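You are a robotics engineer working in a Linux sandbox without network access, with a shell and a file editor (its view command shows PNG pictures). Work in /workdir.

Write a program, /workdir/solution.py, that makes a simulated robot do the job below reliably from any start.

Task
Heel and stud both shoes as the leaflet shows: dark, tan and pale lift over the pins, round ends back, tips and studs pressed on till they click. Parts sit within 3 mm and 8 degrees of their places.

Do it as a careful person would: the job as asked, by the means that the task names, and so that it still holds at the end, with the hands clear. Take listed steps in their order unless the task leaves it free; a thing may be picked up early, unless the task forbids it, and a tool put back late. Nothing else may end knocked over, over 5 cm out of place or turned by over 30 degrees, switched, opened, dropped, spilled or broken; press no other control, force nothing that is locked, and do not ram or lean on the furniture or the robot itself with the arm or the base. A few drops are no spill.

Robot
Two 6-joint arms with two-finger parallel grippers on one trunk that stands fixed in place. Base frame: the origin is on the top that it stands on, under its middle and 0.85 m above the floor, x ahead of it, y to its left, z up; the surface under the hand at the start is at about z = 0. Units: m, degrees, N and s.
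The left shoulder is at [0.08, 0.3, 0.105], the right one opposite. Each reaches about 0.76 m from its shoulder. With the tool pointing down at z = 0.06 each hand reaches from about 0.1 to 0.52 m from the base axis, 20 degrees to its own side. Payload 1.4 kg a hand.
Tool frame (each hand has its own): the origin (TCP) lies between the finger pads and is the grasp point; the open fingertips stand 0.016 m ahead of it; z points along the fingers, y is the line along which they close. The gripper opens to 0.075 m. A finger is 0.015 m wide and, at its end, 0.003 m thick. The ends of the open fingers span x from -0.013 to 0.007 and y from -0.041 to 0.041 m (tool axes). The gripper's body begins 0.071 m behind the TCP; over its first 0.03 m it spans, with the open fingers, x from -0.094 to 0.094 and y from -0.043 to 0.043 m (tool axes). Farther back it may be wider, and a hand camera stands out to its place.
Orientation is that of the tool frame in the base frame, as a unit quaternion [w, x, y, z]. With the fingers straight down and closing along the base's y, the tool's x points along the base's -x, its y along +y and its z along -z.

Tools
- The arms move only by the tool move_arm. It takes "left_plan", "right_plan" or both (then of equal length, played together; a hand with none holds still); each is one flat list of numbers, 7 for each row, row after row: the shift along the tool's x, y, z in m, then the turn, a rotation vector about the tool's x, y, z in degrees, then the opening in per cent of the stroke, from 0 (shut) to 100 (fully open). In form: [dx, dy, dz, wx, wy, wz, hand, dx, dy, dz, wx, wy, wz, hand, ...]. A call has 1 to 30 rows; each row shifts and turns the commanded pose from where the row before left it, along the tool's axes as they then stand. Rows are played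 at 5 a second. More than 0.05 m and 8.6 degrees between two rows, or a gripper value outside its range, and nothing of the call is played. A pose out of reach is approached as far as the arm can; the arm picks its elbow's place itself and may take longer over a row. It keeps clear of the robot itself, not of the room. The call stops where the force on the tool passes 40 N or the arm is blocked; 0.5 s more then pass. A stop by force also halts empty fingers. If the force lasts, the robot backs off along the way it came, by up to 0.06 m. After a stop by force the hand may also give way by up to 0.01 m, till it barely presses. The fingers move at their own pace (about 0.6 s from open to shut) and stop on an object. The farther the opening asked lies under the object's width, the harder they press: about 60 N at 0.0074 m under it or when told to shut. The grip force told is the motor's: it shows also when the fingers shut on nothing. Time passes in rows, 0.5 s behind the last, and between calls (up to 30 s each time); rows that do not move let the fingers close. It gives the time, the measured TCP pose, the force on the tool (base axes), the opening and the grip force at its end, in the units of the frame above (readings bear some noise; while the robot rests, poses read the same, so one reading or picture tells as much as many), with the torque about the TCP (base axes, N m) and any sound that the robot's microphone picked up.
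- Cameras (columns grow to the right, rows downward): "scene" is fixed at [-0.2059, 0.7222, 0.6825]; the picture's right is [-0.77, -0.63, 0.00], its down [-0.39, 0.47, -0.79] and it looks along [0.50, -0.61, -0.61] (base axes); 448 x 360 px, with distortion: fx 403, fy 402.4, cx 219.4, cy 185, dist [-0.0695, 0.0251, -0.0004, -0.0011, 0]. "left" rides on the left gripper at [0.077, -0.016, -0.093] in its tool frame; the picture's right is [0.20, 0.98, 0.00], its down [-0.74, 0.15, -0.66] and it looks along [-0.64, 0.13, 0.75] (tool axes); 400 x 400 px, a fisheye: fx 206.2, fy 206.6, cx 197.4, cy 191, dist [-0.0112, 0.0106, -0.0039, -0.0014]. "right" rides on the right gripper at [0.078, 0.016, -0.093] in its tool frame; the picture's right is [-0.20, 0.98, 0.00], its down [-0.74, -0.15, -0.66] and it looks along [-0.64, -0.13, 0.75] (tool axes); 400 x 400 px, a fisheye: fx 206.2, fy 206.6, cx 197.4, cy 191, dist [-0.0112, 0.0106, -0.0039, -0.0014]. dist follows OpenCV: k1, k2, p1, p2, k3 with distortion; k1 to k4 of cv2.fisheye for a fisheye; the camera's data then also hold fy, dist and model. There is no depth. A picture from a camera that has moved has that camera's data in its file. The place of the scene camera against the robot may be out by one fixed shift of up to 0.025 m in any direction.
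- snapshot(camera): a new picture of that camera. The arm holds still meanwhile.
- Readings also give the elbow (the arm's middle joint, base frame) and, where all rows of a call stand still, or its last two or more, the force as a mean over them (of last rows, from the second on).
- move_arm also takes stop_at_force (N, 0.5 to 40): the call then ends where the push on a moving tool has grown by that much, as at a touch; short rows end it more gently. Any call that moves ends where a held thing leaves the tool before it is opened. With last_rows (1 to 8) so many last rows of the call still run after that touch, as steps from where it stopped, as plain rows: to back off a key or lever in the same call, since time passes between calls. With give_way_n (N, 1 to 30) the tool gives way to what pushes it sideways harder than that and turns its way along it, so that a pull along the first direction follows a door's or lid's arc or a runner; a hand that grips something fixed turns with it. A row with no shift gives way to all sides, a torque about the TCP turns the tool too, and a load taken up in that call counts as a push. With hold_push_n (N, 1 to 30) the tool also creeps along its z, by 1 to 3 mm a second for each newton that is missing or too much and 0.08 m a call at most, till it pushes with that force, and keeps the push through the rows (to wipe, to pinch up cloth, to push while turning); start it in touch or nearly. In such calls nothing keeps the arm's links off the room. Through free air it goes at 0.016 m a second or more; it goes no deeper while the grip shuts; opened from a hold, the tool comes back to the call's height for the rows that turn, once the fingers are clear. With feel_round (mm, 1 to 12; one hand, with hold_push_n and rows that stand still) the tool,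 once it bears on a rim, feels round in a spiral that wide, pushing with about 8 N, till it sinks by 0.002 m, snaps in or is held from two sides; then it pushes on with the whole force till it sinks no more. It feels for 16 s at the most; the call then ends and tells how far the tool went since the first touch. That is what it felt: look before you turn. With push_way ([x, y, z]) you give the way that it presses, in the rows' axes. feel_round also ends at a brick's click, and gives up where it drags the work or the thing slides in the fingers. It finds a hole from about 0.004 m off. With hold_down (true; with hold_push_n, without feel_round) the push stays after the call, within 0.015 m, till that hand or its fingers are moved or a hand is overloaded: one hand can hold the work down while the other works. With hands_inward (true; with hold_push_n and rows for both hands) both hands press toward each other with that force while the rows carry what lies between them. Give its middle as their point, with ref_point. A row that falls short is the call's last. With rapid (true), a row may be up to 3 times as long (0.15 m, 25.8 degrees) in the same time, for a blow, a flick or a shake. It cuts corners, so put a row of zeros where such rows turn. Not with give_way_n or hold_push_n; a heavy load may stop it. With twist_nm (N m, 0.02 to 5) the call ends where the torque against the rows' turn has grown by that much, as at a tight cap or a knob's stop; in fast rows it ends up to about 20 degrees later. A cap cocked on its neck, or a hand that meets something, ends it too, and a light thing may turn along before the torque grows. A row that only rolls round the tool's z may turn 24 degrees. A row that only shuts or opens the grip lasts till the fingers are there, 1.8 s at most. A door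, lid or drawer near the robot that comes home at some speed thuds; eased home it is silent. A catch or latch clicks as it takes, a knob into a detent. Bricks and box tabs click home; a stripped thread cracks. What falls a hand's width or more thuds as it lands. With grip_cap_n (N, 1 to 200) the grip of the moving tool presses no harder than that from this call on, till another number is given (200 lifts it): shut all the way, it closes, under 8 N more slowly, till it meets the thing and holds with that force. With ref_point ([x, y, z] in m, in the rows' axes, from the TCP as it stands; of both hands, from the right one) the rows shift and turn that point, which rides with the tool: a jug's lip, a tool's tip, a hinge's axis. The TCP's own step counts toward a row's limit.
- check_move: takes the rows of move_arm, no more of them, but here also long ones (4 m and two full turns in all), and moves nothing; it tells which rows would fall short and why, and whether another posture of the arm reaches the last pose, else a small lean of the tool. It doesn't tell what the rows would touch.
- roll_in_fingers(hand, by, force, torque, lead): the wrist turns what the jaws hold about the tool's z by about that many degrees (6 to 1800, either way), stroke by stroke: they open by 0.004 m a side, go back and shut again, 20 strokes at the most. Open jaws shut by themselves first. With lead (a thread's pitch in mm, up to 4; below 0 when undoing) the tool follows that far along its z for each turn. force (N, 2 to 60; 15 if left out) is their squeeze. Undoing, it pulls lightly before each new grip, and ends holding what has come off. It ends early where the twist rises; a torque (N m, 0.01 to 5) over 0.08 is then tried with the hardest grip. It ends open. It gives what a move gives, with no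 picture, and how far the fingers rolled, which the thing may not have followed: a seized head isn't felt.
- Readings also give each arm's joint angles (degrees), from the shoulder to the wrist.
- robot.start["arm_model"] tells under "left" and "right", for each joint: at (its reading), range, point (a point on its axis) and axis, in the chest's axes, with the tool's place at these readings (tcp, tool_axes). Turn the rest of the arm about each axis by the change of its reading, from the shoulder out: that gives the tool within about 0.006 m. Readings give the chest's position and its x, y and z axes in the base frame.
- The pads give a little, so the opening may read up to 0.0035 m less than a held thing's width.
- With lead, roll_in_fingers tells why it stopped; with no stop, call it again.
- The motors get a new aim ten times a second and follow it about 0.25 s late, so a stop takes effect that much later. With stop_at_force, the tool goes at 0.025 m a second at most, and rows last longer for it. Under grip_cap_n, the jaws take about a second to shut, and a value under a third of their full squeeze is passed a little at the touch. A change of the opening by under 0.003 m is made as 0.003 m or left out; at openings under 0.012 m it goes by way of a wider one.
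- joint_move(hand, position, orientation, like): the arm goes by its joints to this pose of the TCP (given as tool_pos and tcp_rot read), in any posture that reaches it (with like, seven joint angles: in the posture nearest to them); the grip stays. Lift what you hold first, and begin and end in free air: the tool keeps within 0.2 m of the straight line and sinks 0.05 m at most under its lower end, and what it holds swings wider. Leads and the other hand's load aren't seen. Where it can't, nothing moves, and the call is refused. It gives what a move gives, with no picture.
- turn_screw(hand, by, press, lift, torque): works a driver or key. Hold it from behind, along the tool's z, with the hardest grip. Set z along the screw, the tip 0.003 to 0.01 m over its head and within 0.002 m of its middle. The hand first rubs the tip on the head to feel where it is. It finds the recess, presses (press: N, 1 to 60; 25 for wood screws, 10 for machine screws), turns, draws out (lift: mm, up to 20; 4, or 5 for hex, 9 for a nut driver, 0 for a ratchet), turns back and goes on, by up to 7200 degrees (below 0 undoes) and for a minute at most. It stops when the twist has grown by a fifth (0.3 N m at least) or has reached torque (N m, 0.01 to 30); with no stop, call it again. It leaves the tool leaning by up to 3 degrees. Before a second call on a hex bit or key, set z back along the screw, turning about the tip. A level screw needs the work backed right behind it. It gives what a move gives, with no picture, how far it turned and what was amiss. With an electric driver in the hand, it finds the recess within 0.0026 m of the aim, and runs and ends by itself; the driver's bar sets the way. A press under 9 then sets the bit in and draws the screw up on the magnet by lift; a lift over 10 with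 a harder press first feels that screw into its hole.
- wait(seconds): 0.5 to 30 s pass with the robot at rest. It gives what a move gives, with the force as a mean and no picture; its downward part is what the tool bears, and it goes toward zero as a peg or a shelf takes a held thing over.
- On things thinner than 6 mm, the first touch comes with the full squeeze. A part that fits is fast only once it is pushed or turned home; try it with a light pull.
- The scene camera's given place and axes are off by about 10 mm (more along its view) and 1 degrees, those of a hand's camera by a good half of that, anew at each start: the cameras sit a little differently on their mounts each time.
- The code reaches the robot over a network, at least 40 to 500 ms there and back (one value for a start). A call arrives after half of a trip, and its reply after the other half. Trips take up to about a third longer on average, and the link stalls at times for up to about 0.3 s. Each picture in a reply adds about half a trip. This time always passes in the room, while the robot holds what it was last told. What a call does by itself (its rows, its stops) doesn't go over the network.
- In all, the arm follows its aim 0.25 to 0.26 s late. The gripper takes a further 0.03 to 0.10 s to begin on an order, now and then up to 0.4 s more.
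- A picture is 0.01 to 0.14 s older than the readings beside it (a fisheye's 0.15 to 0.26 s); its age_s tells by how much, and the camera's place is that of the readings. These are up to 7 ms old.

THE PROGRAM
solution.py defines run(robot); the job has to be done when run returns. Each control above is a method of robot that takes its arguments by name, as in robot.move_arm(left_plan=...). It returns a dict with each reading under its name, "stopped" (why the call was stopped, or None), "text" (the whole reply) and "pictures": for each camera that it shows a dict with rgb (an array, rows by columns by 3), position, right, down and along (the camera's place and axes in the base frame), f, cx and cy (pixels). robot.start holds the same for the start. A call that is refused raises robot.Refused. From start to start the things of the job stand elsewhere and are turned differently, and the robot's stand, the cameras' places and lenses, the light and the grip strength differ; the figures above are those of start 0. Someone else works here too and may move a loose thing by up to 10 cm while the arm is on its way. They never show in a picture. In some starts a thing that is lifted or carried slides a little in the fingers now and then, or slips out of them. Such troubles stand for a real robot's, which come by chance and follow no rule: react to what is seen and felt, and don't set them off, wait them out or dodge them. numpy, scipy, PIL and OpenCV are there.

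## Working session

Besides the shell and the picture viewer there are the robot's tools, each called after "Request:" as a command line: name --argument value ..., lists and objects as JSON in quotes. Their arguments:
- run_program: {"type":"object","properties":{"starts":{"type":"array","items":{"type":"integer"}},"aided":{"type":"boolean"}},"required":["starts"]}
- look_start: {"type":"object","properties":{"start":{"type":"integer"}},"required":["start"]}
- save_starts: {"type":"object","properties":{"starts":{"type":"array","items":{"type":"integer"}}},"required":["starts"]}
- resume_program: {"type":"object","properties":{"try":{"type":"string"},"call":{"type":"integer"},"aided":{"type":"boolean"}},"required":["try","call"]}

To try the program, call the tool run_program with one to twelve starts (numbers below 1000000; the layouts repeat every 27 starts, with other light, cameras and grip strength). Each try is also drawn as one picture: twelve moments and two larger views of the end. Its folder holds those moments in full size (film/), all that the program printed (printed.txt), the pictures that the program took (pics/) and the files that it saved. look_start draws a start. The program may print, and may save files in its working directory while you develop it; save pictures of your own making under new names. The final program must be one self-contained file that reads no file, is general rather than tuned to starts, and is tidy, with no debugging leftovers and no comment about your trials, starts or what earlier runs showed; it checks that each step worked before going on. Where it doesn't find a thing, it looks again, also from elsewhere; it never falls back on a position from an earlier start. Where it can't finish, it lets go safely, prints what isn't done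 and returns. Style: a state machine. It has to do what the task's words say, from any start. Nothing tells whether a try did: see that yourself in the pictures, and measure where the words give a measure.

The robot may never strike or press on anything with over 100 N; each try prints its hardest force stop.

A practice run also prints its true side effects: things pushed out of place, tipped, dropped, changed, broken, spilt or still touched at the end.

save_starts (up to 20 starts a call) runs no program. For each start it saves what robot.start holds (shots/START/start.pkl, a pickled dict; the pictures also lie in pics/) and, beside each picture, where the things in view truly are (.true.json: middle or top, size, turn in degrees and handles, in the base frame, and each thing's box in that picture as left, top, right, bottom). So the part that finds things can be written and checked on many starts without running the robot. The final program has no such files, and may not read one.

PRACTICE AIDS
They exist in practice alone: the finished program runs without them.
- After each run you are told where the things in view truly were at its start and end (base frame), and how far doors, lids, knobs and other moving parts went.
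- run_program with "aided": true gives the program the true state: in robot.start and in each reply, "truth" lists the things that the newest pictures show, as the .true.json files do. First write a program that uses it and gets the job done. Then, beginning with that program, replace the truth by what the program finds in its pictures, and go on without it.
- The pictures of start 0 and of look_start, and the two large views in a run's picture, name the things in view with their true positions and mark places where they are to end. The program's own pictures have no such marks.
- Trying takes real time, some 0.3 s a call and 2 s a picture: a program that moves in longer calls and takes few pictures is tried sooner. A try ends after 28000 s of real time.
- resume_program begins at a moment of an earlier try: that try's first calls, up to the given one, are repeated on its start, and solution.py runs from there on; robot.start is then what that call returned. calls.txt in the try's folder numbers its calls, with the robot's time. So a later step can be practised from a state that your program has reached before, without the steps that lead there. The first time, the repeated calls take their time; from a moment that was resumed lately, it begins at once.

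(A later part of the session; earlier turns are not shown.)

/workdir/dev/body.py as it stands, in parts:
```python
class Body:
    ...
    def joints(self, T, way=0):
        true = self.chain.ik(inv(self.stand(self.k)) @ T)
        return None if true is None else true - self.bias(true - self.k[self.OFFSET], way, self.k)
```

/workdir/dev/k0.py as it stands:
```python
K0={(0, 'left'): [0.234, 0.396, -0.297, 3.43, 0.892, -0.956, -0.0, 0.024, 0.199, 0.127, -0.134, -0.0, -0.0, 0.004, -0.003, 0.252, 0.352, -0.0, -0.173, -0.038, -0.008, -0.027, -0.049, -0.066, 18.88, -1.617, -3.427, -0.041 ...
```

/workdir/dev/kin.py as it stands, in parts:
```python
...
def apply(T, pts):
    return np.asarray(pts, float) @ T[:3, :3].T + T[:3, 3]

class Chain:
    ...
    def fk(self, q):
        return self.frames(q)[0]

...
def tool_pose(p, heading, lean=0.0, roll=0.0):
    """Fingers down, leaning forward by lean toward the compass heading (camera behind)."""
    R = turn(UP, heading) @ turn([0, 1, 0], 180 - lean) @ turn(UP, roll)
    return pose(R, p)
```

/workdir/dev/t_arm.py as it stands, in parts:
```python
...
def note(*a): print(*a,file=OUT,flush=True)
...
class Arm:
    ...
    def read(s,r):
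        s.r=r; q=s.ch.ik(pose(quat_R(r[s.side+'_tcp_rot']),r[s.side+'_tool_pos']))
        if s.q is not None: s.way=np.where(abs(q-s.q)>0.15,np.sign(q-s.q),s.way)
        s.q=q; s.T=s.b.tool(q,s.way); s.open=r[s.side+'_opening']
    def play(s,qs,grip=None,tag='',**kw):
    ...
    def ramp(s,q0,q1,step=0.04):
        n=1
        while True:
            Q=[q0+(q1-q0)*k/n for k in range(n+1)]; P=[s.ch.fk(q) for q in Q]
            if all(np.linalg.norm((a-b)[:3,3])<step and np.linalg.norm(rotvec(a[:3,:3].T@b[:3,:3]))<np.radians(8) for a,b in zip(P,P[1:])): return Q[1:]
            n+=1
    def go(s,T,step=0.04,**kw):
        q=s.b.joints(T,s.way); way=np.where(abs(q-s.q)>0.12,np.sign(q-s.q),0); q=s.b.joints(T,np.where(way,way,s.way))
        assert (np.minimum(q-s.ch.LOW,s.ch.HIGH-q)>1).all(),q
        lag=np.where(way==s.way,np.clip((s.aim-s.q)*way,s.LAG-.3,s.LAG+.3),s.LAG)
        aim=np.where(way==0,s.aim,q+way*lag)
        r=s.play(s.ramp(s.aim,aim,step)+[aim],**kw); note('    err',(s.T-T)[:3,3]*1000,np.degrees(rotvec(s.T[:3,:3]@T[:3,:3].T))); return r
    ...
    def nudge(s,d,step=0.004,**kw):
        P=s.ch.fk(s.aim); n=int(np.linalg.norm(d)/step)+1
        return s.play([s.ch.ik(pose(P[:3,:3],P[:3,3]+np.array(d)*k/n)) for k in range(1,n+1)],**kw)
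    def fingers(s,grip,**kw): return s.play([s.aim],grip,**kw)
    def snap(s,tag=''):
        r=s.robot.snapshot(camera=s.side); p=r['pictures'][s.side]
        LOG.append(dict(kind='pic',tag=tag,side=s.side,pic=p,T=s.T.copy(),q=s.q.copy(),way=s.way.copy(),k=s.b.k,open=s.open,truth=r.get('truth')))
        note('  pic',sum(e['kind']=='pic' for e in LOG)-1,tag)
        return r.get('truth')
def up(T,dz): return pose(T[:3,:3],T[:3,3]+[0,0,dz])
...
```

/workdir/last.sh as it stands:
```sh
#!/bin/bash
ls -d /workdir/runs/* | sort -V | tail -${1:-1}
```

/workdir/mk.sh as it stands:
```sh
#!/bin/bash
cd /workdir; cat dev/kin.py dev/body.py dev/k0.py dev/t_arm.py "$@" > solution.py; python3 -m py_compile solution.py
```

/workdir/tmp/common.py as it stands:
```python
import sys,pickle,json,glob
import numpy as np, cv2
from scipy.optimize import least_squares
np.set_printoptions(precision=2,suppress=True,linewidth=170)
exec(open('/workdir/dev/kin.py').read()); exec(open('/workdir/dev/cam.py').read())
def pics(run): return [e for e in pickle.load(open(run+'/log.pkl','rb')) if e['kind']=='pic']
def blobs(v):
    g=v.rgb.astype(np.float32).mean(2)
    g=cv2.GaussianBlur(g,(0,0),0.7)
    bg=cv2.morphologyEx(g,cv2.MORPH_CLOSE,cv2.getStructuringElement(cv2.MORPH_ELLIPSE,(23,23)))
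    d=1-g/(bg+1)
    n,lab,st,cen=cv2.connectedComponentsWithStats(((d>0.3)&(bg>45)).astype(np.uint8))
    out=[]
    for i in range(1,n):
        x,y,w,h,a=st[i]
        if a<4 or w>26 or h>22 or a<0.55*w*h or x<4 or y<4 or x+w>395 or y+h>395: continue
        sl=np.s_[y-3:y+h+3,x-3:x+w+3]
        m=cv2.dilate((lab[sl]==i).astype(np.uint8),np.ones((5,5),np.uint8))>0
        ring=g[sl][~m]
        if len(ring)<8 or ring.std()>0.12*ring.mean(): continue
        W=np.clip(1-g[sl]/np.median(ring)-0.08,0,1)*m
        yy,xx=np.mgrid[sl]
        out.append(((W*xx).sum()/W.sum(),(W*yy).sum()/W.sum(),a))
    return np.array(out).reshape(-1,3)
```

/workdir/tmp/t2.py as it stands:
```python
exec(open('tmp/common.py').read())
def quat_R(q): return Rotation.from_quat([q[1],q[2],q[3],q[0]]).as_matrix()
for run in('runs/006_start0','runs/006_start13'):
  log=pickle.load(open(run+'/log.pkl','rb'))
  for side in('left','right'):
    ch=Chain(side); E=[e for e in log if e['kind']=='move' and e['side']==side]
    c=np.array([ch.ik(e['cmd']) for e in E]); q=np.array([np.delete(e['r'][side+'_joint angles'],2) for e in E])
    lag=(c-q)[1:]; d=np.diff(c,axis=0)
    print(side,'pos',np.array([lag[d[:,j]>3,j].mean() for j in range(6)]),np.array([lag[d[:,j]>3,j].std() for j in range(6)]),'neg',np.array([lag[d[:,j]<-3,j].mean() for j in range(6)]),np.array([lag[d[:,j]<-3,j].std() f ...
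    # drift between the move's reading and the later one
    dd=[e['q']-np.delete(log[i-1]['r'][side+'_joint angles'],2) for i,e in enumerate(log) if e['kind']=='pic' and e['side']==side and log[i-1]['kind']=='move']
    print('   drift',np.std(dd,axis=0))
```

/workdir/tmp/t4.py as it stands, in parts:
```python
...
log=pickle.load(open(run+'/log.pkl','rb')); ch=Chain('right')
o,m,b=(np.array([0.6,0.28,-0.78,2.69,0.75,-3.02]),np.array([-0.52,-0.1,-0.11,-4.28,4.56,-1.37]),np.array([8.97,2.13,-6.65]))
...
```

View /workdir/tmp/a.png

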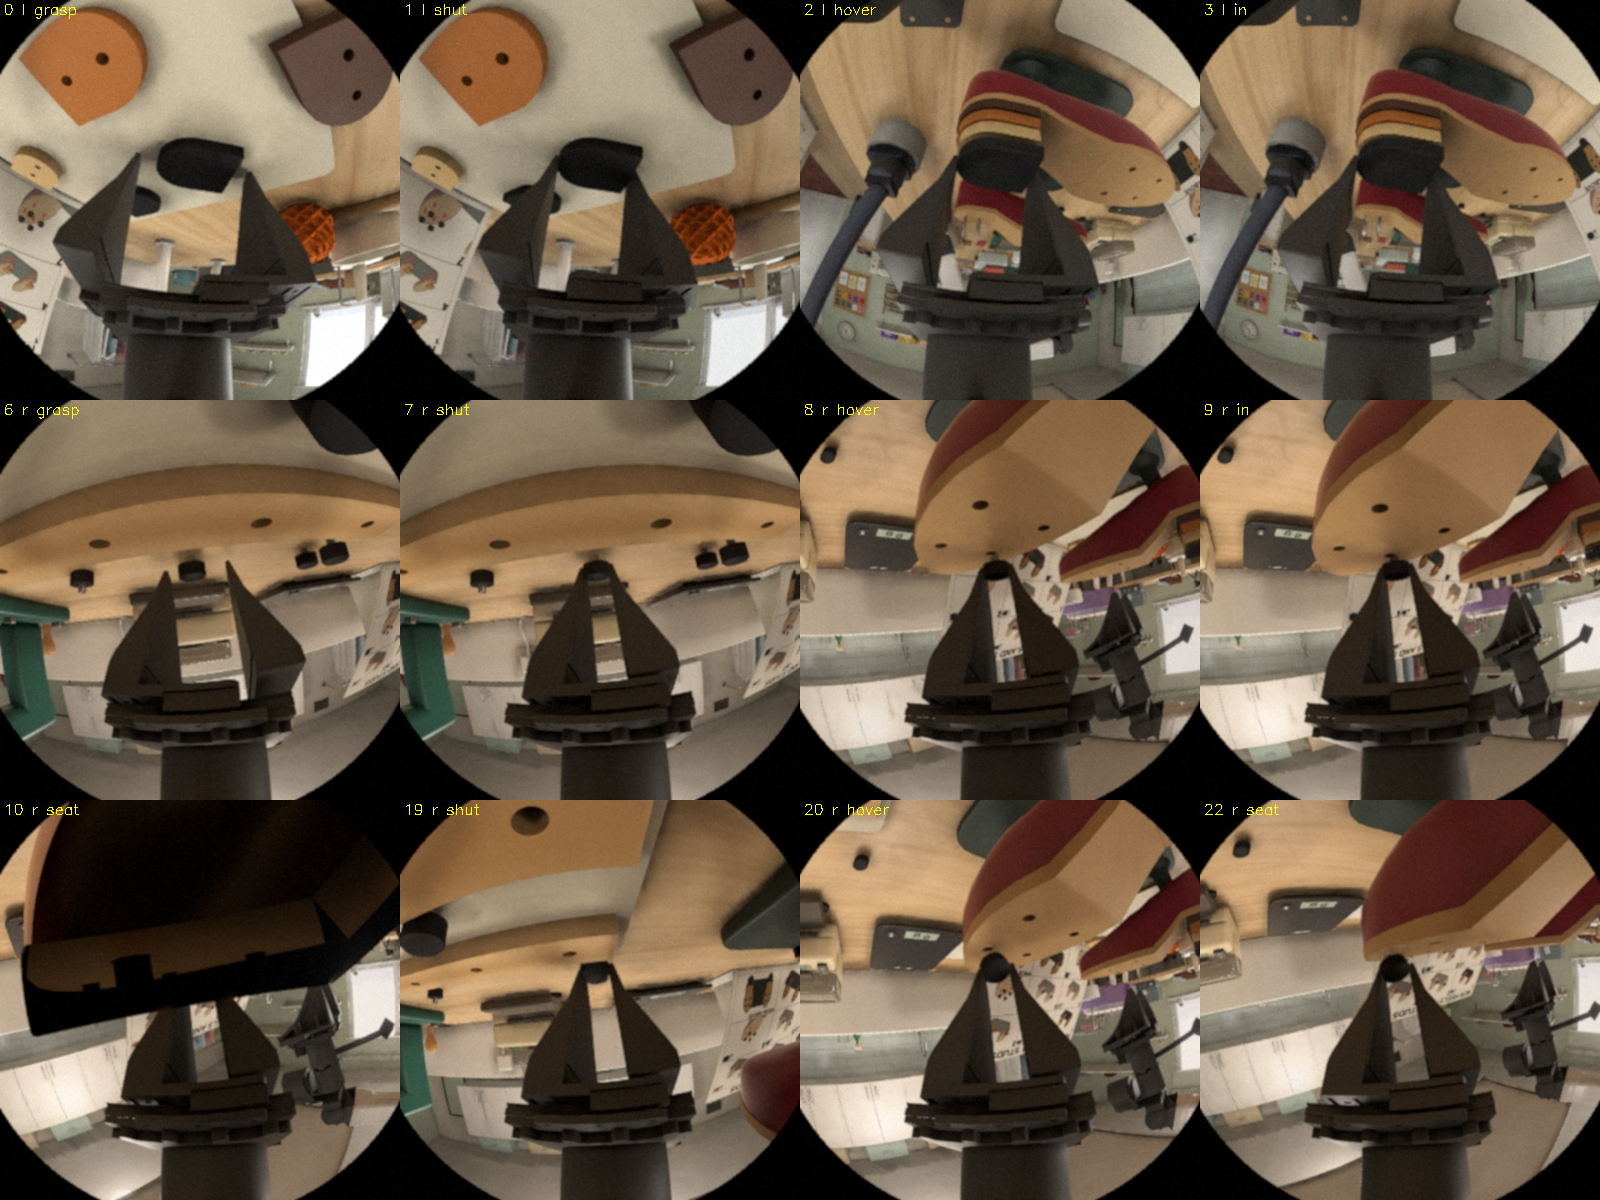

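```bash
cd /workdir && python3 - <<'EOF'
import pickle
L=pickle.load(open('runs/011_start0/log.pkl','rb'))
for e in L:
    if e['kind']=='move' and e['side']=='right' and (276<e['r']['clock']<296 or 183<e['r']['clock']<201):
        print(e['r']['clock'],e['r']['right_opening'],[(x['centre'],x['yaw'],x['tilt']) for x in e['r']['truth'] if 'stud' in x['name'] and (x['centre'][2]>0.03 or abs(x['centre'][0]-.331)<.01)])
EOF
python3 - <<'EOF'
import pickle,cv2,numpy as np
L=[e for e in pickle.load(open('/workdir/runs/011_start0/log.pkl','rb')) if e['kind']=='pic']
cv2.imwrite('/workdir/tmp/a.png',np.vstack([np.hstack([cv2.resize(L[i]['pic']['rgb'][125:205,150:250,::-1],None,fx=5,fy=5,interpolation=cv2.INTER_CUBIC) for i in r]) for r in((6,7,8),(9,18,19))]))
EOF
```

```text
184.1 0.0158 [([0.331, -0.163, 0.016], 159.0, 0)]
185.0 0.0158 [([0.331, -0.163, 0.016], 159.0, 0)]
187.3 0.0158 [([0.366, -0.241, 0.039], -81.0, 1), ([0.331, -0.163, 0.016], 159.0, 0)]
189.2 0.0158 [([0.364, -0.243, 0.2], -81.0, 0), ([0.331, -0.163, 0.016], 159.0, 0)]
191.6 0.0158 [([0.301, -0.023, 0.183], -42.0, 1), ([0.331, -0.163, 0.016], 159.0, 0)]
192.8 0.0158 [([0.3, -0.024, 0.15], -42.0, 1), ([0.331, -0.163, 0.016], 159.0, 0)]
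194.1 0.0158 [([0.301, -0.023, 0.155], -42.0, 0), ([0.331, -0.163, 0.016], 159.0, 0)]
196.5 0.0158 [([0.3, -0.022, 0.145], -42.0, 1), ([0.331, -0.163, 0.016], 159.0, 0)]
197.9 0.0163 [([0.3, -0.022, 0.143], -42.0, 0), ([0.331, -0.163, 0.016], 159.0, 0)]
199.1 0.0166 [([0.3, -0.021, 0.143], -42.0, 0), ([0.331, -0.163, 0.016], 159.0, 0)]
200.2 0.0166 [([0.3, -0.021, 0.143], -42.0, 0), ([0.331, -0.163, 0.016], 159.0, 0)]
276.6 0.0379 [([0.328, -0.156, 0.015], 168.0, 41)]
278.7 0.0166 [([0.325, -0.161, 0.015], 145.0, 41)]
279.7 0.0166 [([0.325, -0.161, 0.015], 145.0, 41)]
282.0 0.0166 [([0.325, -0.163, 0.045], 146.0, 41)]
283.9 0.0166 [([0.328, -0.165, 0.208], 145.0, 42)]
285.9 0.0166 [([0.297, -0.059, 0.181], 180.0, 40)]
287.0 0.017 [([0.299, -0.058, 0.152], -179.0, 41)]
288.2 0.0173 [([0.299, -0.058, 0.153], -180.0, 41)]
289.3 0.0173 [([0.299, -0.058, 0.153], -180.0, 41)]
290.5 0.0173 [([0.299, -0.058, 0.153], -180.0, 41)]
291.8 0.0173 [([0.298, -0.059, 0.147], 180.0, 41)]
293.4 0.0173 [([0.298, -0.059, 0.145], 180.0, 41)]
294.5 0.0173 [([0.299, -0.058, 0.142], 180.0, 41)]
295.6 0.0173 [([0.299, -0.058, 0.142], 180.0, 42)]
```

View /workdir/tmp/a.png

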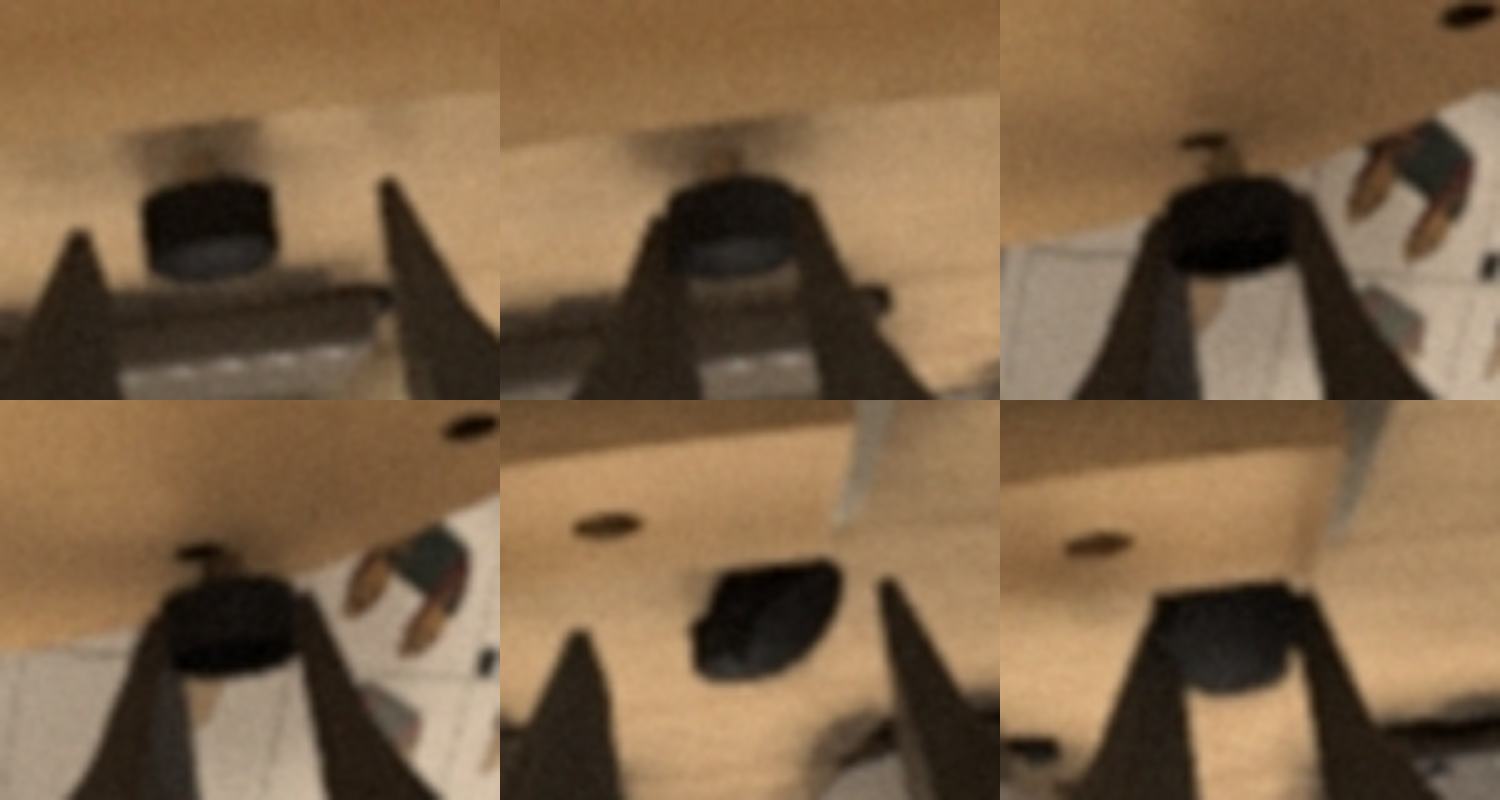

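```bash
cd /workdir && python3 - <<'EOF'
import pickle
L=pickle.load(open('runs/011_start0/log.pkl','rb'))
e=[e for e in L if e['kind']=='move' and e['r']['clock']==196.5][0]
open('dev/t2.py','w').write('AIM='+repr(e['aim'].tolist())+'''
def jac(ch,q,pt):
    p=apply(ch.fk(q),pt); return np.array([(apply(ch.fk(q+d*.01),pt)-p)/np.radians(.01) for d in np.eye(6)]).T
SOFT=np.degrees(1/np.array([80,80,80,10,10,10.]))
STUD=[.0048,0,.0133]
def holding(centre,heading,lean,local):
    T=tool_pose([0,0,0],heading,lean); T[:3,3]=np.array(centre)-T[:3,:3]@np.array(local); return T
def where(A):
    x=max([x for x in A.r['truth'] if 'stud' in x['name']],key=lambda x:x['centre'][2]); return np.round(np.array(x['centre'])*1000).astype(int).tolist(),x['tilt']
def main(robot):
    A=Arm(robot,'right',K0[0,'right']); A.aim=np.array(AIM); A.grip=0; A.way=np.sign(A.aim-A.q)
    hole=np.array([.302,-.024]); rng=np.random.default_rng(0); inside=None
    def peck(off):
        P=holding([*(hole+off),0.1465],48.7,40,STUD)
        A.go(up(A.T,0.012),0.004); A.go(up(P,0.02)); A.go(up(P,0.012),.004);  A.go(up(P,0.003),0.003); a=where(A); ta=A.T[:3,3]*1000
        A.nudge([0,0,-0.004],0.002); b=where(A); A.nudge([0,0,-0.006],0.002); c=where(A)
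        print(np.round(off*1000,1),ta,a,b,c,A.r['right_force']); return c[0][2]
    for i in range(24):
        off=rng.uniform(-.003,.003,2)+[.001,-.001]
        if peck(off)<141: inside=off
    for i in range(5):
        if peck(inside)<141: break
    q=A.q.copy(); J=jac(A.ch,q,STUD)
    for F in (3,6,9,12,15,18,21,24,27,30,15,0):
        aim=q+SOFT*(J.T@[0,0,-F]); A.play(A.ramp(A.aim,aim,0.01)+[aim]*2,tag='F%d'%F); print(F,where(A),A.r['right_mean force'],A.q-q,A.r.get('heard'))
    A.snap('pressed'); A.fingers(45); A.go(up(A.T,0.02),.005); A.snap('clear'); print(where(A))
''')
EOF
./mk.sh dev/t2.py
```

```text
(no output)
```

Request:
resume_program --try "runs/011_start0" --call 141 --aided true

```text
start 0: the program ran to its end; ended at 482 s after 178 calls; force stops 0; side effects: none; picture: runs/012_start0/film.png
truly, at the start (base frame, m): shoe jack middle [0.235, 0.058, 0.07], turned -90.0 degrees; dark heel lift middle [0.171, 0.415, 0.01], turned -176.0 degrees; tan heel lift middle [0.268, 0.351, 0.013], turned -106.0 degrees; pale heel lift middle [0.395, 0.363, 0.013], turned -90.0 degrees; dark heel lift middle [0.309, 0.268, 0.013], turned -90.0 degrees; tan heel lift middle [0.394, 0.268, 0.013], turned -90.0 degrees; pale heel lift middle [0.228, 0.268, 0.013], turned -90.0 degrees; rubber heel tip middle [0.274, 0.442, 0.013], turned 44.0 degrees; sole stud middle [0.249, -0.22, 0.016], turned -133.0 degrees; sole stud middle [0.148, -0.218, 0.008], turned 173.0 degrees; sole stud middle [0.371, -0.157, 0.008], turned -109.0 degrees; rubber heel tip middle [0.357, 0.458, 0.013], turned -90.0 degrees; sole stud middle [0.364, -0.321, 0.008], turned 48.0 degrees; sole stud middle [0.367, -0.244, 0.008], turned -81.0 degrees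; sole stud middle [0.245, -0.403, 0.008], turned -95.0 degrees; sole stud middle [0.331, -0.163, 0.016], turned 159.0 degrees
truly, at the end (base frame, m): shoe jack middle [0.235, 0.058, 0.07], turned -90.0 degrees; dark heel lift middle [0.171, 0.415, 0.01], turned -176.0 degrees; tan heel lift middle [0.268, 0.351, 0.013], turned -106.0 degrees; pale heel lift middle [0.395, 0.363, 0.013], turned -90.0 degrees; dark heel lift middle [0.147, 0.158, 0.11], turned -91.0 degrees; tan heel lift middle [0.147, 0.158, 0.12], turned -91.0 degrees; pale heel lift middle [0.149, 0.158, 0.13], turned -89.0 degrees; rubber heel tip middle [0.15, 0.161, 0.144], turned -89.0 degrees; sole stud middle [0.148, -0.218, 0.008], turned 173.0 degrees; sole stud middle [0.371, -0.157, 0.008], turned -109.0 degrees; rubber heel tip middle [0.357, 0.458, 0.013], turned -90.0 degrees; sole stud middle [0.301, -0.024, 0.137], turned -43.0 degrees; sole stud middle [0.245, -0.403, 0.008], turned -95.0 degrees; sole stud middle [0.331, -0.163, 0.016], turned 159.0 degrees; heel board middle [0.31, 0.363, 0.004], turned -90.0 degrees; shoe leaflet middle [0.55, 0.258, 0.133], turned -90.0 degrees
[304, -21, 146], 1) ([305, -20, 143], 1) ([306, -19, 143], 1) [1.4, 0.4, 6.1]
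[ 2.1 -0.1] [301.4 -28.9 162.9] ([304, -24, 148], 1) ([303, -23, 144], 1) ([303, -23, 143], 0) [1.7, 0.8, 3.3]
[ 2.1 -1.7] [301.1 -29.2 161.1] ([304, -24, 145], 1) ([303, -23, 143], 1) ([303, -23, 143], 1) [1.8, 1.0, 8.0]
[-1.2  0.3] [297.9 -27.2 164.9] ([301, -22, 149], 0) ([301, -22, 145], 0) ([301, -21, 143], 0) [1.4, 1.1, 5.7]
[ 1.2 -2.1] [299.4 -31.2 161.3] ([302, -26, 146], 1) ([303, -26, 144], 1) ([302, -26, 143], 1) [1.8, 2.0, 4.9]
[0.9 1.3] [298.2 -26.3 161.3] ([301, -21, 146], 1) ([301, -22, 143], 1) ([302, -21, 143], 1) [1.6, 2.6, 3.9]
[ 3.6 -1.9] [301.9 -29.4 163.7] ([304, -24, 148], 1) ([303, -23, 147], 1) ([303, -22, 143], 0) [1.8, 1.5, 2.7]
[ 1.4 -2.1] [299.6 -29.7 164.3] ([302, -24, 149], 1) ([302, -24, 144], 1) ([302, -24, 142], 1) [0.6, 0.4, 7.8]
[ 1.6 -2. ] [299.7 -29.5 160. ] ([302, -24, 144], 1) ([301, -23, 142], 1) ([302, -23, 142], 1) [1.3, 0.3, 7.7]
[0.3 1.3] [298.5 -28.  162.9] ([301, -23, 148], 1) ([301, -23, 144], 1) ([301, -23, 142], 1) [2.6, 3.8, 3.4]
[-0.6 -0.3] [297.9 -29.  162. ] ([301, -24, 146], 1) ([301, -24, 142], 1) ([301, -24, 138], 1) [0.5, 0.4, 3.1]
[-0.6 -0.3] [297.  -27.6 163.4] ([300, -23, 148], 1) ([299, -23, 145], 1) ([300, -23, 143], 1) [-0.3, 0.2, 7.6]
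[-0.6 -0.3] [297.2 -29.  162.4] ([300, -24, 147], 1) ([300, -24, 143], 1) ([301, -24, 142], 1) [2.6, 3.6, 3.3]
[-0.6 -0.3] [298.6 -29.7 161.5] ([300, -24, 146], 2) ([301, -24, 141], 1) ([301, -24, 138], 1) [2.2, 2.1, 4.8]
3 ([301, -24, 138], 1) [0.84, 0.29, 2.0] [ 0.1  0.  -0.   0.1  0.  -0.1] None
6 ([301, -24, 138], 1) [0.76, 0.75, 4.8] [ 0.1  0.1 -0.   0.3  0.2 -0. ] None
9 ([301, -24, 138], 1) [1.17, 0.43, 7.45] [ 0.2  0.   0.1  0.4  0.2 -0.1] None
12 ([301, -24, 138], 1) [2.24, 1.27, 11.05] [ 0.2  0.1  0.   0.8  0.3 -0.2] None
15 ([301, -24, 137], 0) [0.53, 0.6, 12.53] [ 0.2  0.1  0.3  0.7  0.3 -0.2] None
18 ([301, -24, 137], 0) [1.44, 0.92, 14.53] [ 0.3  0.   0.4  0.7  0.4 -0.3] None
21 ([301, -24, 137], 0) [0.74, 1.4, 16.64] [ 0.2  0.5  0.3  0.9  0.5 -0.3] None
24 ([301, -24, 137], 0) [2.54, 1.74, 18.81] [ 0.3  0.8  0.6  0.9  0.6 -0.2] None
27 ([301, -24, 137], 0) [1.6, 1.09, 21.34] [ 0.4  0.7  0.7  0.9  0.7 -0.2] None
30 ([301, -24, 137], 0) [0.43, 0.31, 23.34] [ 0.3  0.8  0.7  1.   0.7 -0.3] None
15 ([301, -24, 137], 0) [0.65, -0.11, 11.98] [ 0.3  0.1  0.2  0.8  0.5 -0. ] None
0 ([301, -24, 137], 0) [0.07, -0.8, -2.61] [ 0.3 -0.1  0.1  0.1  0.4  0.1] None
([301, -24, 137], 0)
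```

```bash
cd /workdir && cat $(./last.sh)/printed.txt
```

```text
[ 1.8 -2.4] [300.6 -29.2 163.7] ([303, -24, 148], 0) ([303, -24, 144], 0) ([303, -23, 143], 0) [0.5, 0.4, 6.8]
[-1.8 -3.9] [297.5 -32.4 162.1] ([300, -27, 147], 0) ([299, -27, 143], 0) ([300, -26, 143], 1) [3.1, 2.5, 5.4]
[2.9 1.5] [302.2 -26.4 162.8] ([305, -21, 147], 1) ([304, -21, 145], 0) ([304, -20, 143], 0) [3.9, 2.1, 4.5]
[1.6 0.4] [300.3 -26.5 162.3] ([303, -21, 147], 1) ([303, -22, 143], 1) ([303, -21, 143], 0) [1.6, 1.5, 6.6]
[1.3 1.6] [298.5 -26.2 161.7] ([301, -21, 147], 1) ([301, -20, 144], 1) ([302, -20, 143], 1) [2.4, 3.3, 3.4]
[ 2.9 -4. ] [301.4 -32.5 162.4] ([304, -27, 147], 1) ([305, -27, 143], 0) ([305, -26, 143], 0) [1.9, 2.1, 4.9]
[ 3.1 -3.8] [301.5 -32.2 162.2] ([304, -27, 147], 1) ([304, -27, 145], 1) ([305, -26, 143], 1) [2.1, 3.7, 3.5]
[ 2.4 -2.9] [299.6 -29.7 161.5] ([302, -24, 146], 1) ([302, -24, 142], 1) ([302, -24, 142], 1) [0.9, 3.7, 8.3]
[ 3.2 -0.8] [300.4 -29.1 163.5] ([303, -24, 148], 1) ([303, -24, 144], 1) ([304, -23, 143], 1) [1.4, 3.4, 3.8]
[-0.2 -1.5] [297.4 -29.2 162.7] ([300, -24, 147], 1) ([300, -24, 142], 1) ([301, -23, 142], 1) [1.9, 1.0, 7.8]
[-1.8 -3.3] [297.3 -32.3 164.5] ([300, -27, 149], 1) ([300, -27, 144], 1) ([300, -26, 143], 1) [-0.2, 2.3, 5.7]
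[ 2.  -0.1] [299.8 -27.1 163.4] ([302, -21, 148], 1) ([303, -22, 147], 1) ([302, -22, 143], 1) [1.2, 3.7, 4.4]
[ 1.7 -1.7] [299.  -29.9 162.6] ([301, -25, 148], 1) ([302, -24, 144], 1) ([302, -24, 142], 1) [1.1, 2.2, 6.3]
[4.  1.9] [301.7 -26.2 161.3] ([304, -21, 146], 1) ([305, -20, 143], 1) ([306, -19, 143], 1) [1.4, 0.4, 6.1]
[ 2.1 -0.1] [301.4 -28.9 162.9] ([304, -24, 148], 1) ([303, -23, 144], 1) ([303, -23, 143], 0) [1.7, 0.8, 3.3]
[ 2.1 -1.7] [301.1 -29.2 161.1] ([304, -24, 145], 1) ([303, -23, 143], 1) ([303, -23, 143], 1) [1.8, 1.0, 8.0]
[-1.2  0.3] [297.9 -27.2 164.9] ([301, -22, 149], 0) ([301, -22, 145], 0) ([301, -21, 143], 0) [1.4, 1.1, 5.7]
[ 1.2 -2.1] [299.4 -31.2 161.3] ([302, -26, 146], 1) ([303, -26, 144], 1) ([302, -26, 143], 1) [1.8, 2.0, 4.9]
[0.9 1.3] [298.2 -26.3 161.3] ([301, -21, 146], 1) ([301, -22, 143], 1) ([302, -21, 143], 1) [1.6, 2.6, 3.9]
[ 3.6 -1.9] [301.9 -29.4 163.7] ([304, -24, 148], 1) ([303, -23, 147], 1) ([303, -22, 143], 0) [1.8, 1.5, 2.7]
[ 1.4 -2.1] [299.6 -29.7 164.3] ([302, -24, 149], 1) ([302, -24, 144], 1) ([302, -24, 142], 1) [0.6, 0.4, 7.8]
[ 1.6 -2. ] [299.7 -29.5 160. ] ([302, -24, 144], 1) ([301, -23, 142], 1) ([302, -23, 142], 1) [1.3, 0.3, 7.7]
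[0.3 1.3] [298.5 -28.  162.9] ([301, -23, 148], 1) ([301, -23, 144], 1) ([301, -23, 142], 1) [2.6, 3.8, 3.4]
[-0.6 -0.3] [297.9 -29.  162. ] ([301, -24, 146], 1) ([301, -24, 142], 1) ([301, -24, 138], 1) [0.5, 0.4, 3.1]
[-0.6 -0.3] [297.  -27.6 163.4] ([300, -23, 148], 1) ([299, -23, 145], 1) ([300, -23, 143], 1) [-0.3, 0.2, 7.6]
[-0.6 -0.3] [297.2 -29.  162.4] ([300, -24, 147], 1) ([300, -24, 143], 1) ([301, -24, 142], 1) [2.6, 3.6, 3.3]
[-0.6 -0.3] [298.6 -29.7 161.5] ([300, -24, 146], 2) ([301, -24, 141], 1) ([301, -24, 138], 1) [2.2, 2.1, 4.8]
3 ([301, -24, 138], 1) [0.84, 0.29, 2.0] [ 0.1  0.  -0.   0.1  0.  -0.1] None
6 ([301, -24, 138], 1) [0.76, 0.75, 4.8] [ 0.1  0.1 -0.   0.3  0.2 -0. ] None
9 ([301, -24, 138], 1) [1.17, 0.43, 7.45] [ 0.2  0.   0.1  0.4  0.2 -0.1] None
12 ([301, -24, 138], 1) [2.24, 1.27, 11.05] [ 0.2  0.1  0.   0.8  0.3 -0.2] None
15 ([301, -24, 137], 0) [0.53, 0.6, 12.53] [ 0.2  0.1  0.3  0.7  0.3 -0.2] None
18 ([301, -24, 137], 0) [1.44, 0.92, 14.53] [ 0.3  0.   0.4  0.7  0.4 -0.3] None
21 ([301, -24, 137], 0) [0.74, 1.4, 16.64] [ 0.2  0.5  0.3  0.9  0.5 -0.3] None
24 ([301, -24, 137], 0) [2.54, 1.74, 18.81] [ 0.3  0.8  0.6  0.9  0.6 -0.2] None
27 ([301, -24, 137], 0) [1.6, 1.09, 21.34] [ 0.4  0.7  0.7  0.9  0.7 -0.2] None
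30 ([301, -24, 137], 0) [0.43, 0.31, 23.34] [ 0.3  0.8  0.7  1.   0.7 -0.3] None
15 ([301, -24, 137], 0) [0.65, -0.11, 11.98] [ 0.3  0.1  0.2  0.8  0.5 -0. ] None
0 ([301, -24, 137], 0) [0.07, -0.8, -2.61] [ 0.3 -0.1  0.1  0.1  0.4  0.1] None
([301, -24, 137], 0)
```

```bash
cd /workdir
tail -22 runs/012_start0/verbose.txt | cut -c1-200; python3 - <<'EOF'
import pickle,cv2,numpy as np
L=[e for e in pickle.load(open('/workdir/runs/012_start0/log.pkl','rb')) if e['kind']=='pic']
cv2.imwrite('/workdir/tmp/a.png',np.hstack([cv2.resize(L[i]['pic']['rgb'][90:200,130:270,::-1],None,fx=5,fy=5,interpolation=cv2.INTER_CUBIC) for i in (0,1)]))
EOF
tail -5 runs/012_start0/calls.txt
```

```text
    err [-1.1 -1.6  0.2] [-0.3  0.4 -0.3]
r 454.0  T [298.6 -29.7 161.5] lag [-0.5  0.5  1.2 -1.5 -0.6 -0.6] F [-0.7, -0.4, 2.9] open 0.0166 35.9 None [] {}
    err [ 0.5 -1.8 -1.3] [-0.5  0.5 -0.4]
r 455.3  T [299.5 -29.6 156.7] lag [-0.4  0.5  1.  -1.1 -0.6 -0.4] F [-0.1, 2.1, 3.3] open 0.0166 35.8 None [] {}
r 456.9  T [299.8 -29.8 152.9] lag [-0.4  0.8  1.2 -1.3 -0.6 -0.3] F [2.2, 2.1, 4.8] open 0.0166 36.3 None [] {}
r 458.4 F3 T [299.4 -30.  152.7] lag [-0.1  0.7  0.8  2.   0.   0.1] F [0.3, 0.5, 2.1] open 0.0166 35.7 None [] {}
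r 460.0 F6 T [298.9 -30.2 152.2] lag [-0.1  1.4  1.6  3.9 -0.  -0. ] F [1.5, 1.0, 5.1] open 0.0166 35.6 None [] {}
r 461.6 F9 T [298.4 -30.5 151.6] lag [-0.2  2.2  2.4  5.9 -0.   0. ] F [2.4, 1.0, 8.0] open 0.0166 35.4 None [] {}
r 463.1 F12 T [297.5 -31.5 150.7] lag [-0.2  2.9  3.2  7.6 -0.   0.1] F [2.0, 1.8, 11.6] open 0.0168 37.6 None [] {}
r 464.7 F15 T [297.3 -32.2 149.3] lag [-0.2  3.7  3.7  9.8 -0.   0.1] F [1.3, 0.2, 12.1] open 0.0166 36.6 None [] {}
r 466.2 F18 T [297.  -32.5 148.8] lag [-0.3  4.5  4.4 11.9 -0.1  0.1] F [1.6, 1.7, 14.2] open 0.0166 36.8 None [] {}
r 467.8 F21 T [297.1 -33.2 146.3] lag [-0.2  4.7  5.3 13.8 -0.1  0.1] F [1.3, 1.1, 16.4] open 0.0166 36.1 None [] {}
r 469.3 F24 T [296.1 -33.5 143. ] lag [-0.3  5.2  5.8 15.9 -0.1  0. ] F [2.1, 2.3, 18.5] open 0.0166 36.0 None [] {}
r 470.9 F27 T [295.9 -34.  142.5] lag [-0.4  6.   6.5 18.  -0.1 -0. ] F [0.1, 1.4, 21.2] open 0.0166 35.7 None [] {}
r 472.4 F30 T [295.9 -34.5 142. ] lag [-0.3  6.7  7.3 20.  -0.1  0.1] F [1.0, 1.2, 24.0] open 0.0166 36.1 None [] {}
r 475.2 F15 T [297.  -32.3 149. ] lag [-0.3  3.6  3.8  9.7 -0.2 -0.1] F [0.8, 0.4, 12.1] open 0.0166 35.8 None [] {}
r 478.1 F0 T [298.8 -29.8 152.6] lag [-0.3  0.1 -0.1 -0.1 -0.4 -0.1] F [0.3, -1.2, -1.8] open 0.0166 36.2 None [] {}
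  pic 0 pressed
r 479.6  T [298.9 -29.7 152.6] lag [-0.3  0.  -0.  -0.1 -0.4 -0.2] F [0.7, -1.3, -2.5] open 0.0336 0.1 None ['heard: snap'] {'heard': 'snap'}
r 481.6  T [297.2 -31.4 171.2] lag [-0.2  0.2 -0.7  0.3 -0.3 -0.1] F [0.4, -0.8, -2.6] open 0.0336 0.0 None [] {}
    err [-1.7 -1.7 -1.3] [-0.2  0.2  0.1]
  pic 1 clear
315 478.1 s move_arm
316 478.4 s snapshot
317 479.6 s move_arm
318 481.6 s move_arm
319 481.8 s snapshot
```

View /workdir/tmp/a.png

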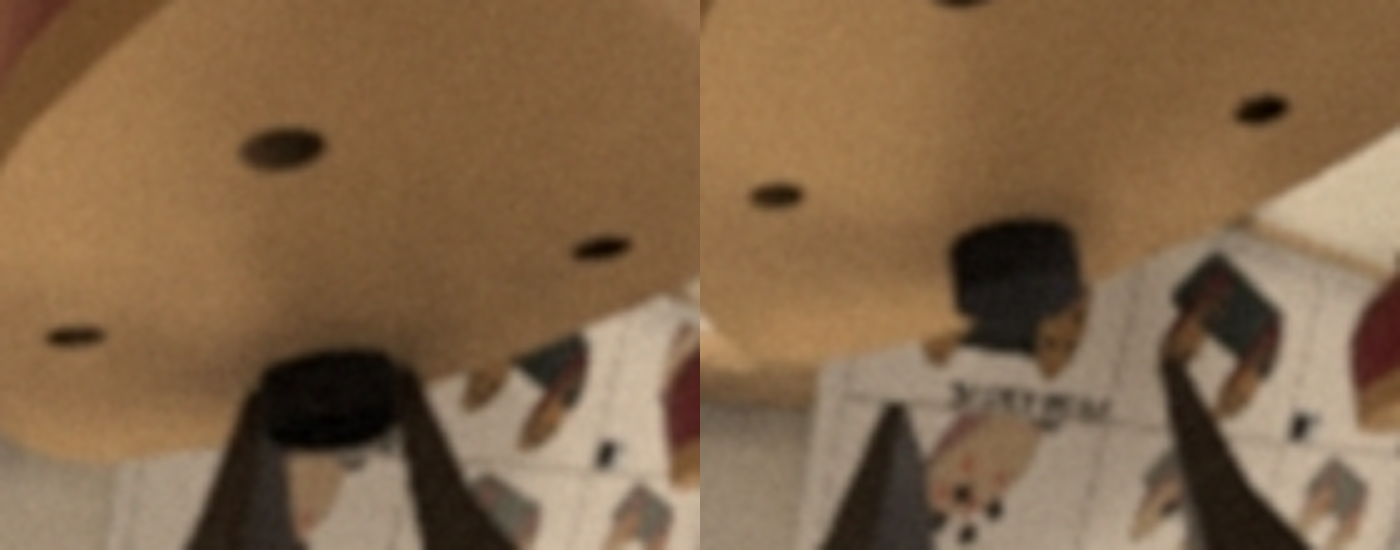

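```bash
cd /workdir && grep -n "456.9" runs/012_start0/calls.txt; python3 - <<'EOF'
import pickle
L=pickle.load(open('runs/012_start0/log.pkl','rb'))
e=[e for e in L if e['kind']=='move' and e['r']['clock']==456.9][0]
s=open('dev/t2.py').read()
head=s[s.index('def jac'):s.index('def main')].replace('[80,80,80,10,10,10.]','[64,64,64,8,8,8.]')
open('dev/t_lib.py','w').write(head)
open('dev/t3.py','w').write('AIM='+repr(e['aim'].tolist())+'''
def main(robot):
    A=Arm(robot,'right',K0[0,'right']); A.aim=np.array(AIM); A.grip=0; A.way=np.sign(A.aim-A.q)
    q=A.q.copy(); A.play([q]*2); print(where(A),A.r.get('heard'))
    A.fingers(45); print('open',where(A),A.r.get('heard'))
    A.go(up(A.T,0.025),.005); print('up',where(A),A.r.get('heard'))
    TIP=[.004,0,.0157]
    P=holding([.3012,-.024,.146],48.7,25,TIP)
    A.fingers(0,grip_cap_n=10); A.go(up(P,0.025)); A.go(up(P,0.012),0.005); A.go(up(P,0.003),0.003); A.snap('over')
    for i in range(4): A.nudge([0,0,-0.002],0.002); print(A.T[:3,3]*1000,where(A),A.r['right_force'],A.r.get('heard'))
    q=A.q.copy(); J=jac(A.ch,q,TIP)
    for F in (3,5,7,9,12,15,18,21,24,15,0):
        aim=q+SOFT*(J.T@[0,0,-F]); A.play(A.ramp(A.aim,aim,0.01)+[aim]*2,tag='F%d'%F); print(F,where(A),A.r['right_mean force'],A.q-q,A.r.get('heard'))
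    A.snap('pressed'); A.go(up(A.T,0.02),.005); print('up',where(A),A.r.get('heard')); A.snap('clear')
''')
EOF
./mk.sh dev/t_lib.py dev/t3.py
```

```text
303:303 456.9 s move_arm
```

Request:
resume_program --try "runs/012_start0" --call 303 --aided true

```text
start 0: the program ran to its end; ended at 494 s after 26 calls; force stops 0; side effects: none; picture: runs/013_start0/film.png
truly, at the start (base frame, m): shoe jack middle [0.235, 0.058, 0.07], turned -90.0 degrees; dark heel lift middle [0.171, 0.415, 0.01], turned -176.0 degrees; tan heel lift middle [0.268, 0.351, 0.013], turned -106.0 degrees; pale heel lift middle [0.395, 0.363, 0.013], turned -90.0 degrees; dark heel lift middle [0.309, 0.268, 0.013], turned -90.0 degrees; tan heel lift middle [0.394, 0.268, 0.013], turned -90.0 degrees; pale heel lift middle [0.228, 0.268, 0.013], turned -90.0 degrees; rubber heel tip middle [0.274, 0.442, 0.013], turned 44.0 degrees; sole stud middle [0.249, -0.22, 0.016], turned -133.0 degrees; sole stud middle [0.148, -0.218, 0.008], turned 173.0 degrees; sole stud middle [0.371, -0.157, 0.008], turned -109.0 degrees; rubber heel tip middle [0.357, 0.458, 0.013], turned -90.0 degrees; sole stud middle [0.364, -0.321, 0.008], turned 48.0 degrees; sole stud middle [0.367, -0.244, 0.008], turned -81.0 degrees; sole stud middle [0.245, -0.403, 0.008], turned -95.0 degrees; sole stud middle [0.331, -0.163, 0.016], turned 159.0 degrees
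truly, at the end (base frame, m): shoe jack middle [0.235, 0.058, 0.07], turned -90.0 degrees; dark heel lift middle [0.171, 0.415, 0.01], turned -176.0 degrees; tan heel lift middle [0.268, 0.351, 0.013], turned -106.0 degrees; pale heel lift middle [0.395, 0.363, 0.013], turned -90.0 degrees; dark heel lift middle [0.147, 0.158, 0.11], turned -91.0 degrees; tan heel lift middle [0.147, 0.158, 0.12], turned -91.0 degrees; pale heel lift middle [0.149, 0.158, 0.13], turned -89.0 degrees; rubber heel tip middle [0.15, 0.161, 0.144], turned -89.0 degrees; sole stud middle [0.148, -0.218, 0.008], turned 173.0 degrees; sole stud middle [0.371, -0.157, 0.008], turned -109.0 degrees; rubber heel tip middle [0.357, 0.458, 0.013], turned -90.0 degrees; sole stud middle [0.301, -0.024, 0.137], turned -42.0 degrees; sole stud middle [0.245, -0.403, 0.008], turned -95.0 degrees; sole stud middle [0.331, -0.163, 0.016], turned 159.0 degrees; heel board middle [0.31, 0.363, 0.004], turned -90.0 degrees; shoe leaflet middle [0.55, 0.258, 0.133], turned -90.0 degrees
([301, -24, 138], 1) None
open ([301, -24, 138], 0) None
up ([301, -24, 138], 0) None
[298.8 -26.8 164.8] ([301, -24, 138], 0) [2.1, 4.3, 1.4] None
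[299.1 -26.7 164.2] ([301, -24, 138], 0) [3.0, 3.8, 3.3] None
[299.2 -26.8 164.1] ([301, -24, 138], 0) [3.6, 4.2, 4.2] None
[299.1 -26.8 163.9] ([301, -24, 138], 0) [3.3, 3.0, 6.0] None
3 ([301, -24, 138], 0) [-0.07, -0.32, 2.43] [ 0.1  0.1 -0.1  0.2 -0.1  0.1] None
5 ([301, -24, 138], 1) [-0.43, -1.54, 3.28] [0.2 0.1 0.  0.3 0.  0.1] None
7 ([301, -24, 138], 1) [-0.1, -0.77, 6.06] [0.2 0.1 0.  0.4 0.1 0. ] None
9 ([301, -24, 138], 2) [0.93, 0.6, 9.53] [ 0.2  0.2  0.1  0.4 -0.  -0.1] None
12 ([301, -24, 137], 0) [0.6, 0.53, 11.71] [ 0.2  0.4  0.1  0.6  0.1 -0. ] snap
15 ([301, -24, 137], 0) [0.62, -0.45, 15.23] [ 0.3  0.4  0.   0.9  0.2 -0.1] None
18 ([301, -24, 137], 0) [1.63, 1.12, 19.34] [ 0.3  0.4  0.4  0.8  0.2 -0. ] None
21 ([301, -24, 137], 0) [1.2, 0.69, 20.87] [ 0.2  0.8  0.6  0.8  0.2 -0.1] None
24 ([301, -24, 137], 0) [0.87, 0.43, 24.26] [ 0.3  1.1  0.5  0.9  0.3 -0.1] None
15 ([301, -24, 137], 0) [-1.54, -1.26, 14.23] [ 0.2  0.5  0.   0.9  0.2 -0. ] None
0 ([301, -24, 137], 0) [-0.47, -0.86, -2.11] [ 0.1  0.2 -0.1  0.3 -0.  -0. ] None
up ([301, -24, 137], 0) None
```

```bash
cd /workdir
python3 - <<'EOF'
import pickle
L=pickle.load(open('runs/011_start0/log.pkl','rb'))
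e=[e for e in L if e['kind']=='move' and e['r']['clock']==196.5][0]
open('dev/t4.py','w').write('AIM='+repr(e['aim'].tolist())+'''
def jump(A,q):
    P=A.ch.fk(q); x,y,z,w=Rotation.from_matrix(P[:3,:3]).as_quat(); t=A.r['clock']
    try: r=A.robot.joint_move(hand=A.side,position=P[:3,3].tolist(),orientation=[w,x,y,z])
    except A.robot.Refused as ex: print('refused',ex); return
    A.read(r); A.aim=np.array(q); note('jump',round(r['clock']-t,1),'lag',A.aim-A.q,r['right_force'],where(A),r['stopped'],r['text'].split('\\n')[-3:])
def main(robot):
    A=Arm(robot,'right',K0[0,'right']); A.aim=np.array(AIM); A.grip=0; A.way=np.sign(A.aim-A.q)
    hole=np.array([.3012,-.024]); rng=np.random.default_rng(0)
    for i in range(8):
        a=i*np.pi/4*3; off=0.002*np.array([np.cos(a),np.sin(a)])
        P=holding([*(hole+off),0.1465],48.7,40,STUD)
        A.go(up(A.T,0.012),0.004); jump(A,A.b.joints(up(P,0.025))); A.go(up(P,0.012),.004);  A.go(up(P,0.003),0.003)
        A.nudge([0,0,-0.005],0.002); b=where(A); t=A.r['clock']
        down=A.T[:3,:3].T@[0,0,-1]
        A.play([A.aim]*3,hold_push_n=6,push_way=down.tolist(),tag='feel',feel_round=4)
        print(np.round(off*1000,1),b,where(A),round(A.r['clock']-t),A.r['right_force'],A.r.get('heard'),A.r.get('the right tool went since the first touch'))
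        jump(A,A.q)
''')
EOF
./mk.sh dev/t_lib.py dev/t4.py
```

```text
(no output)
```

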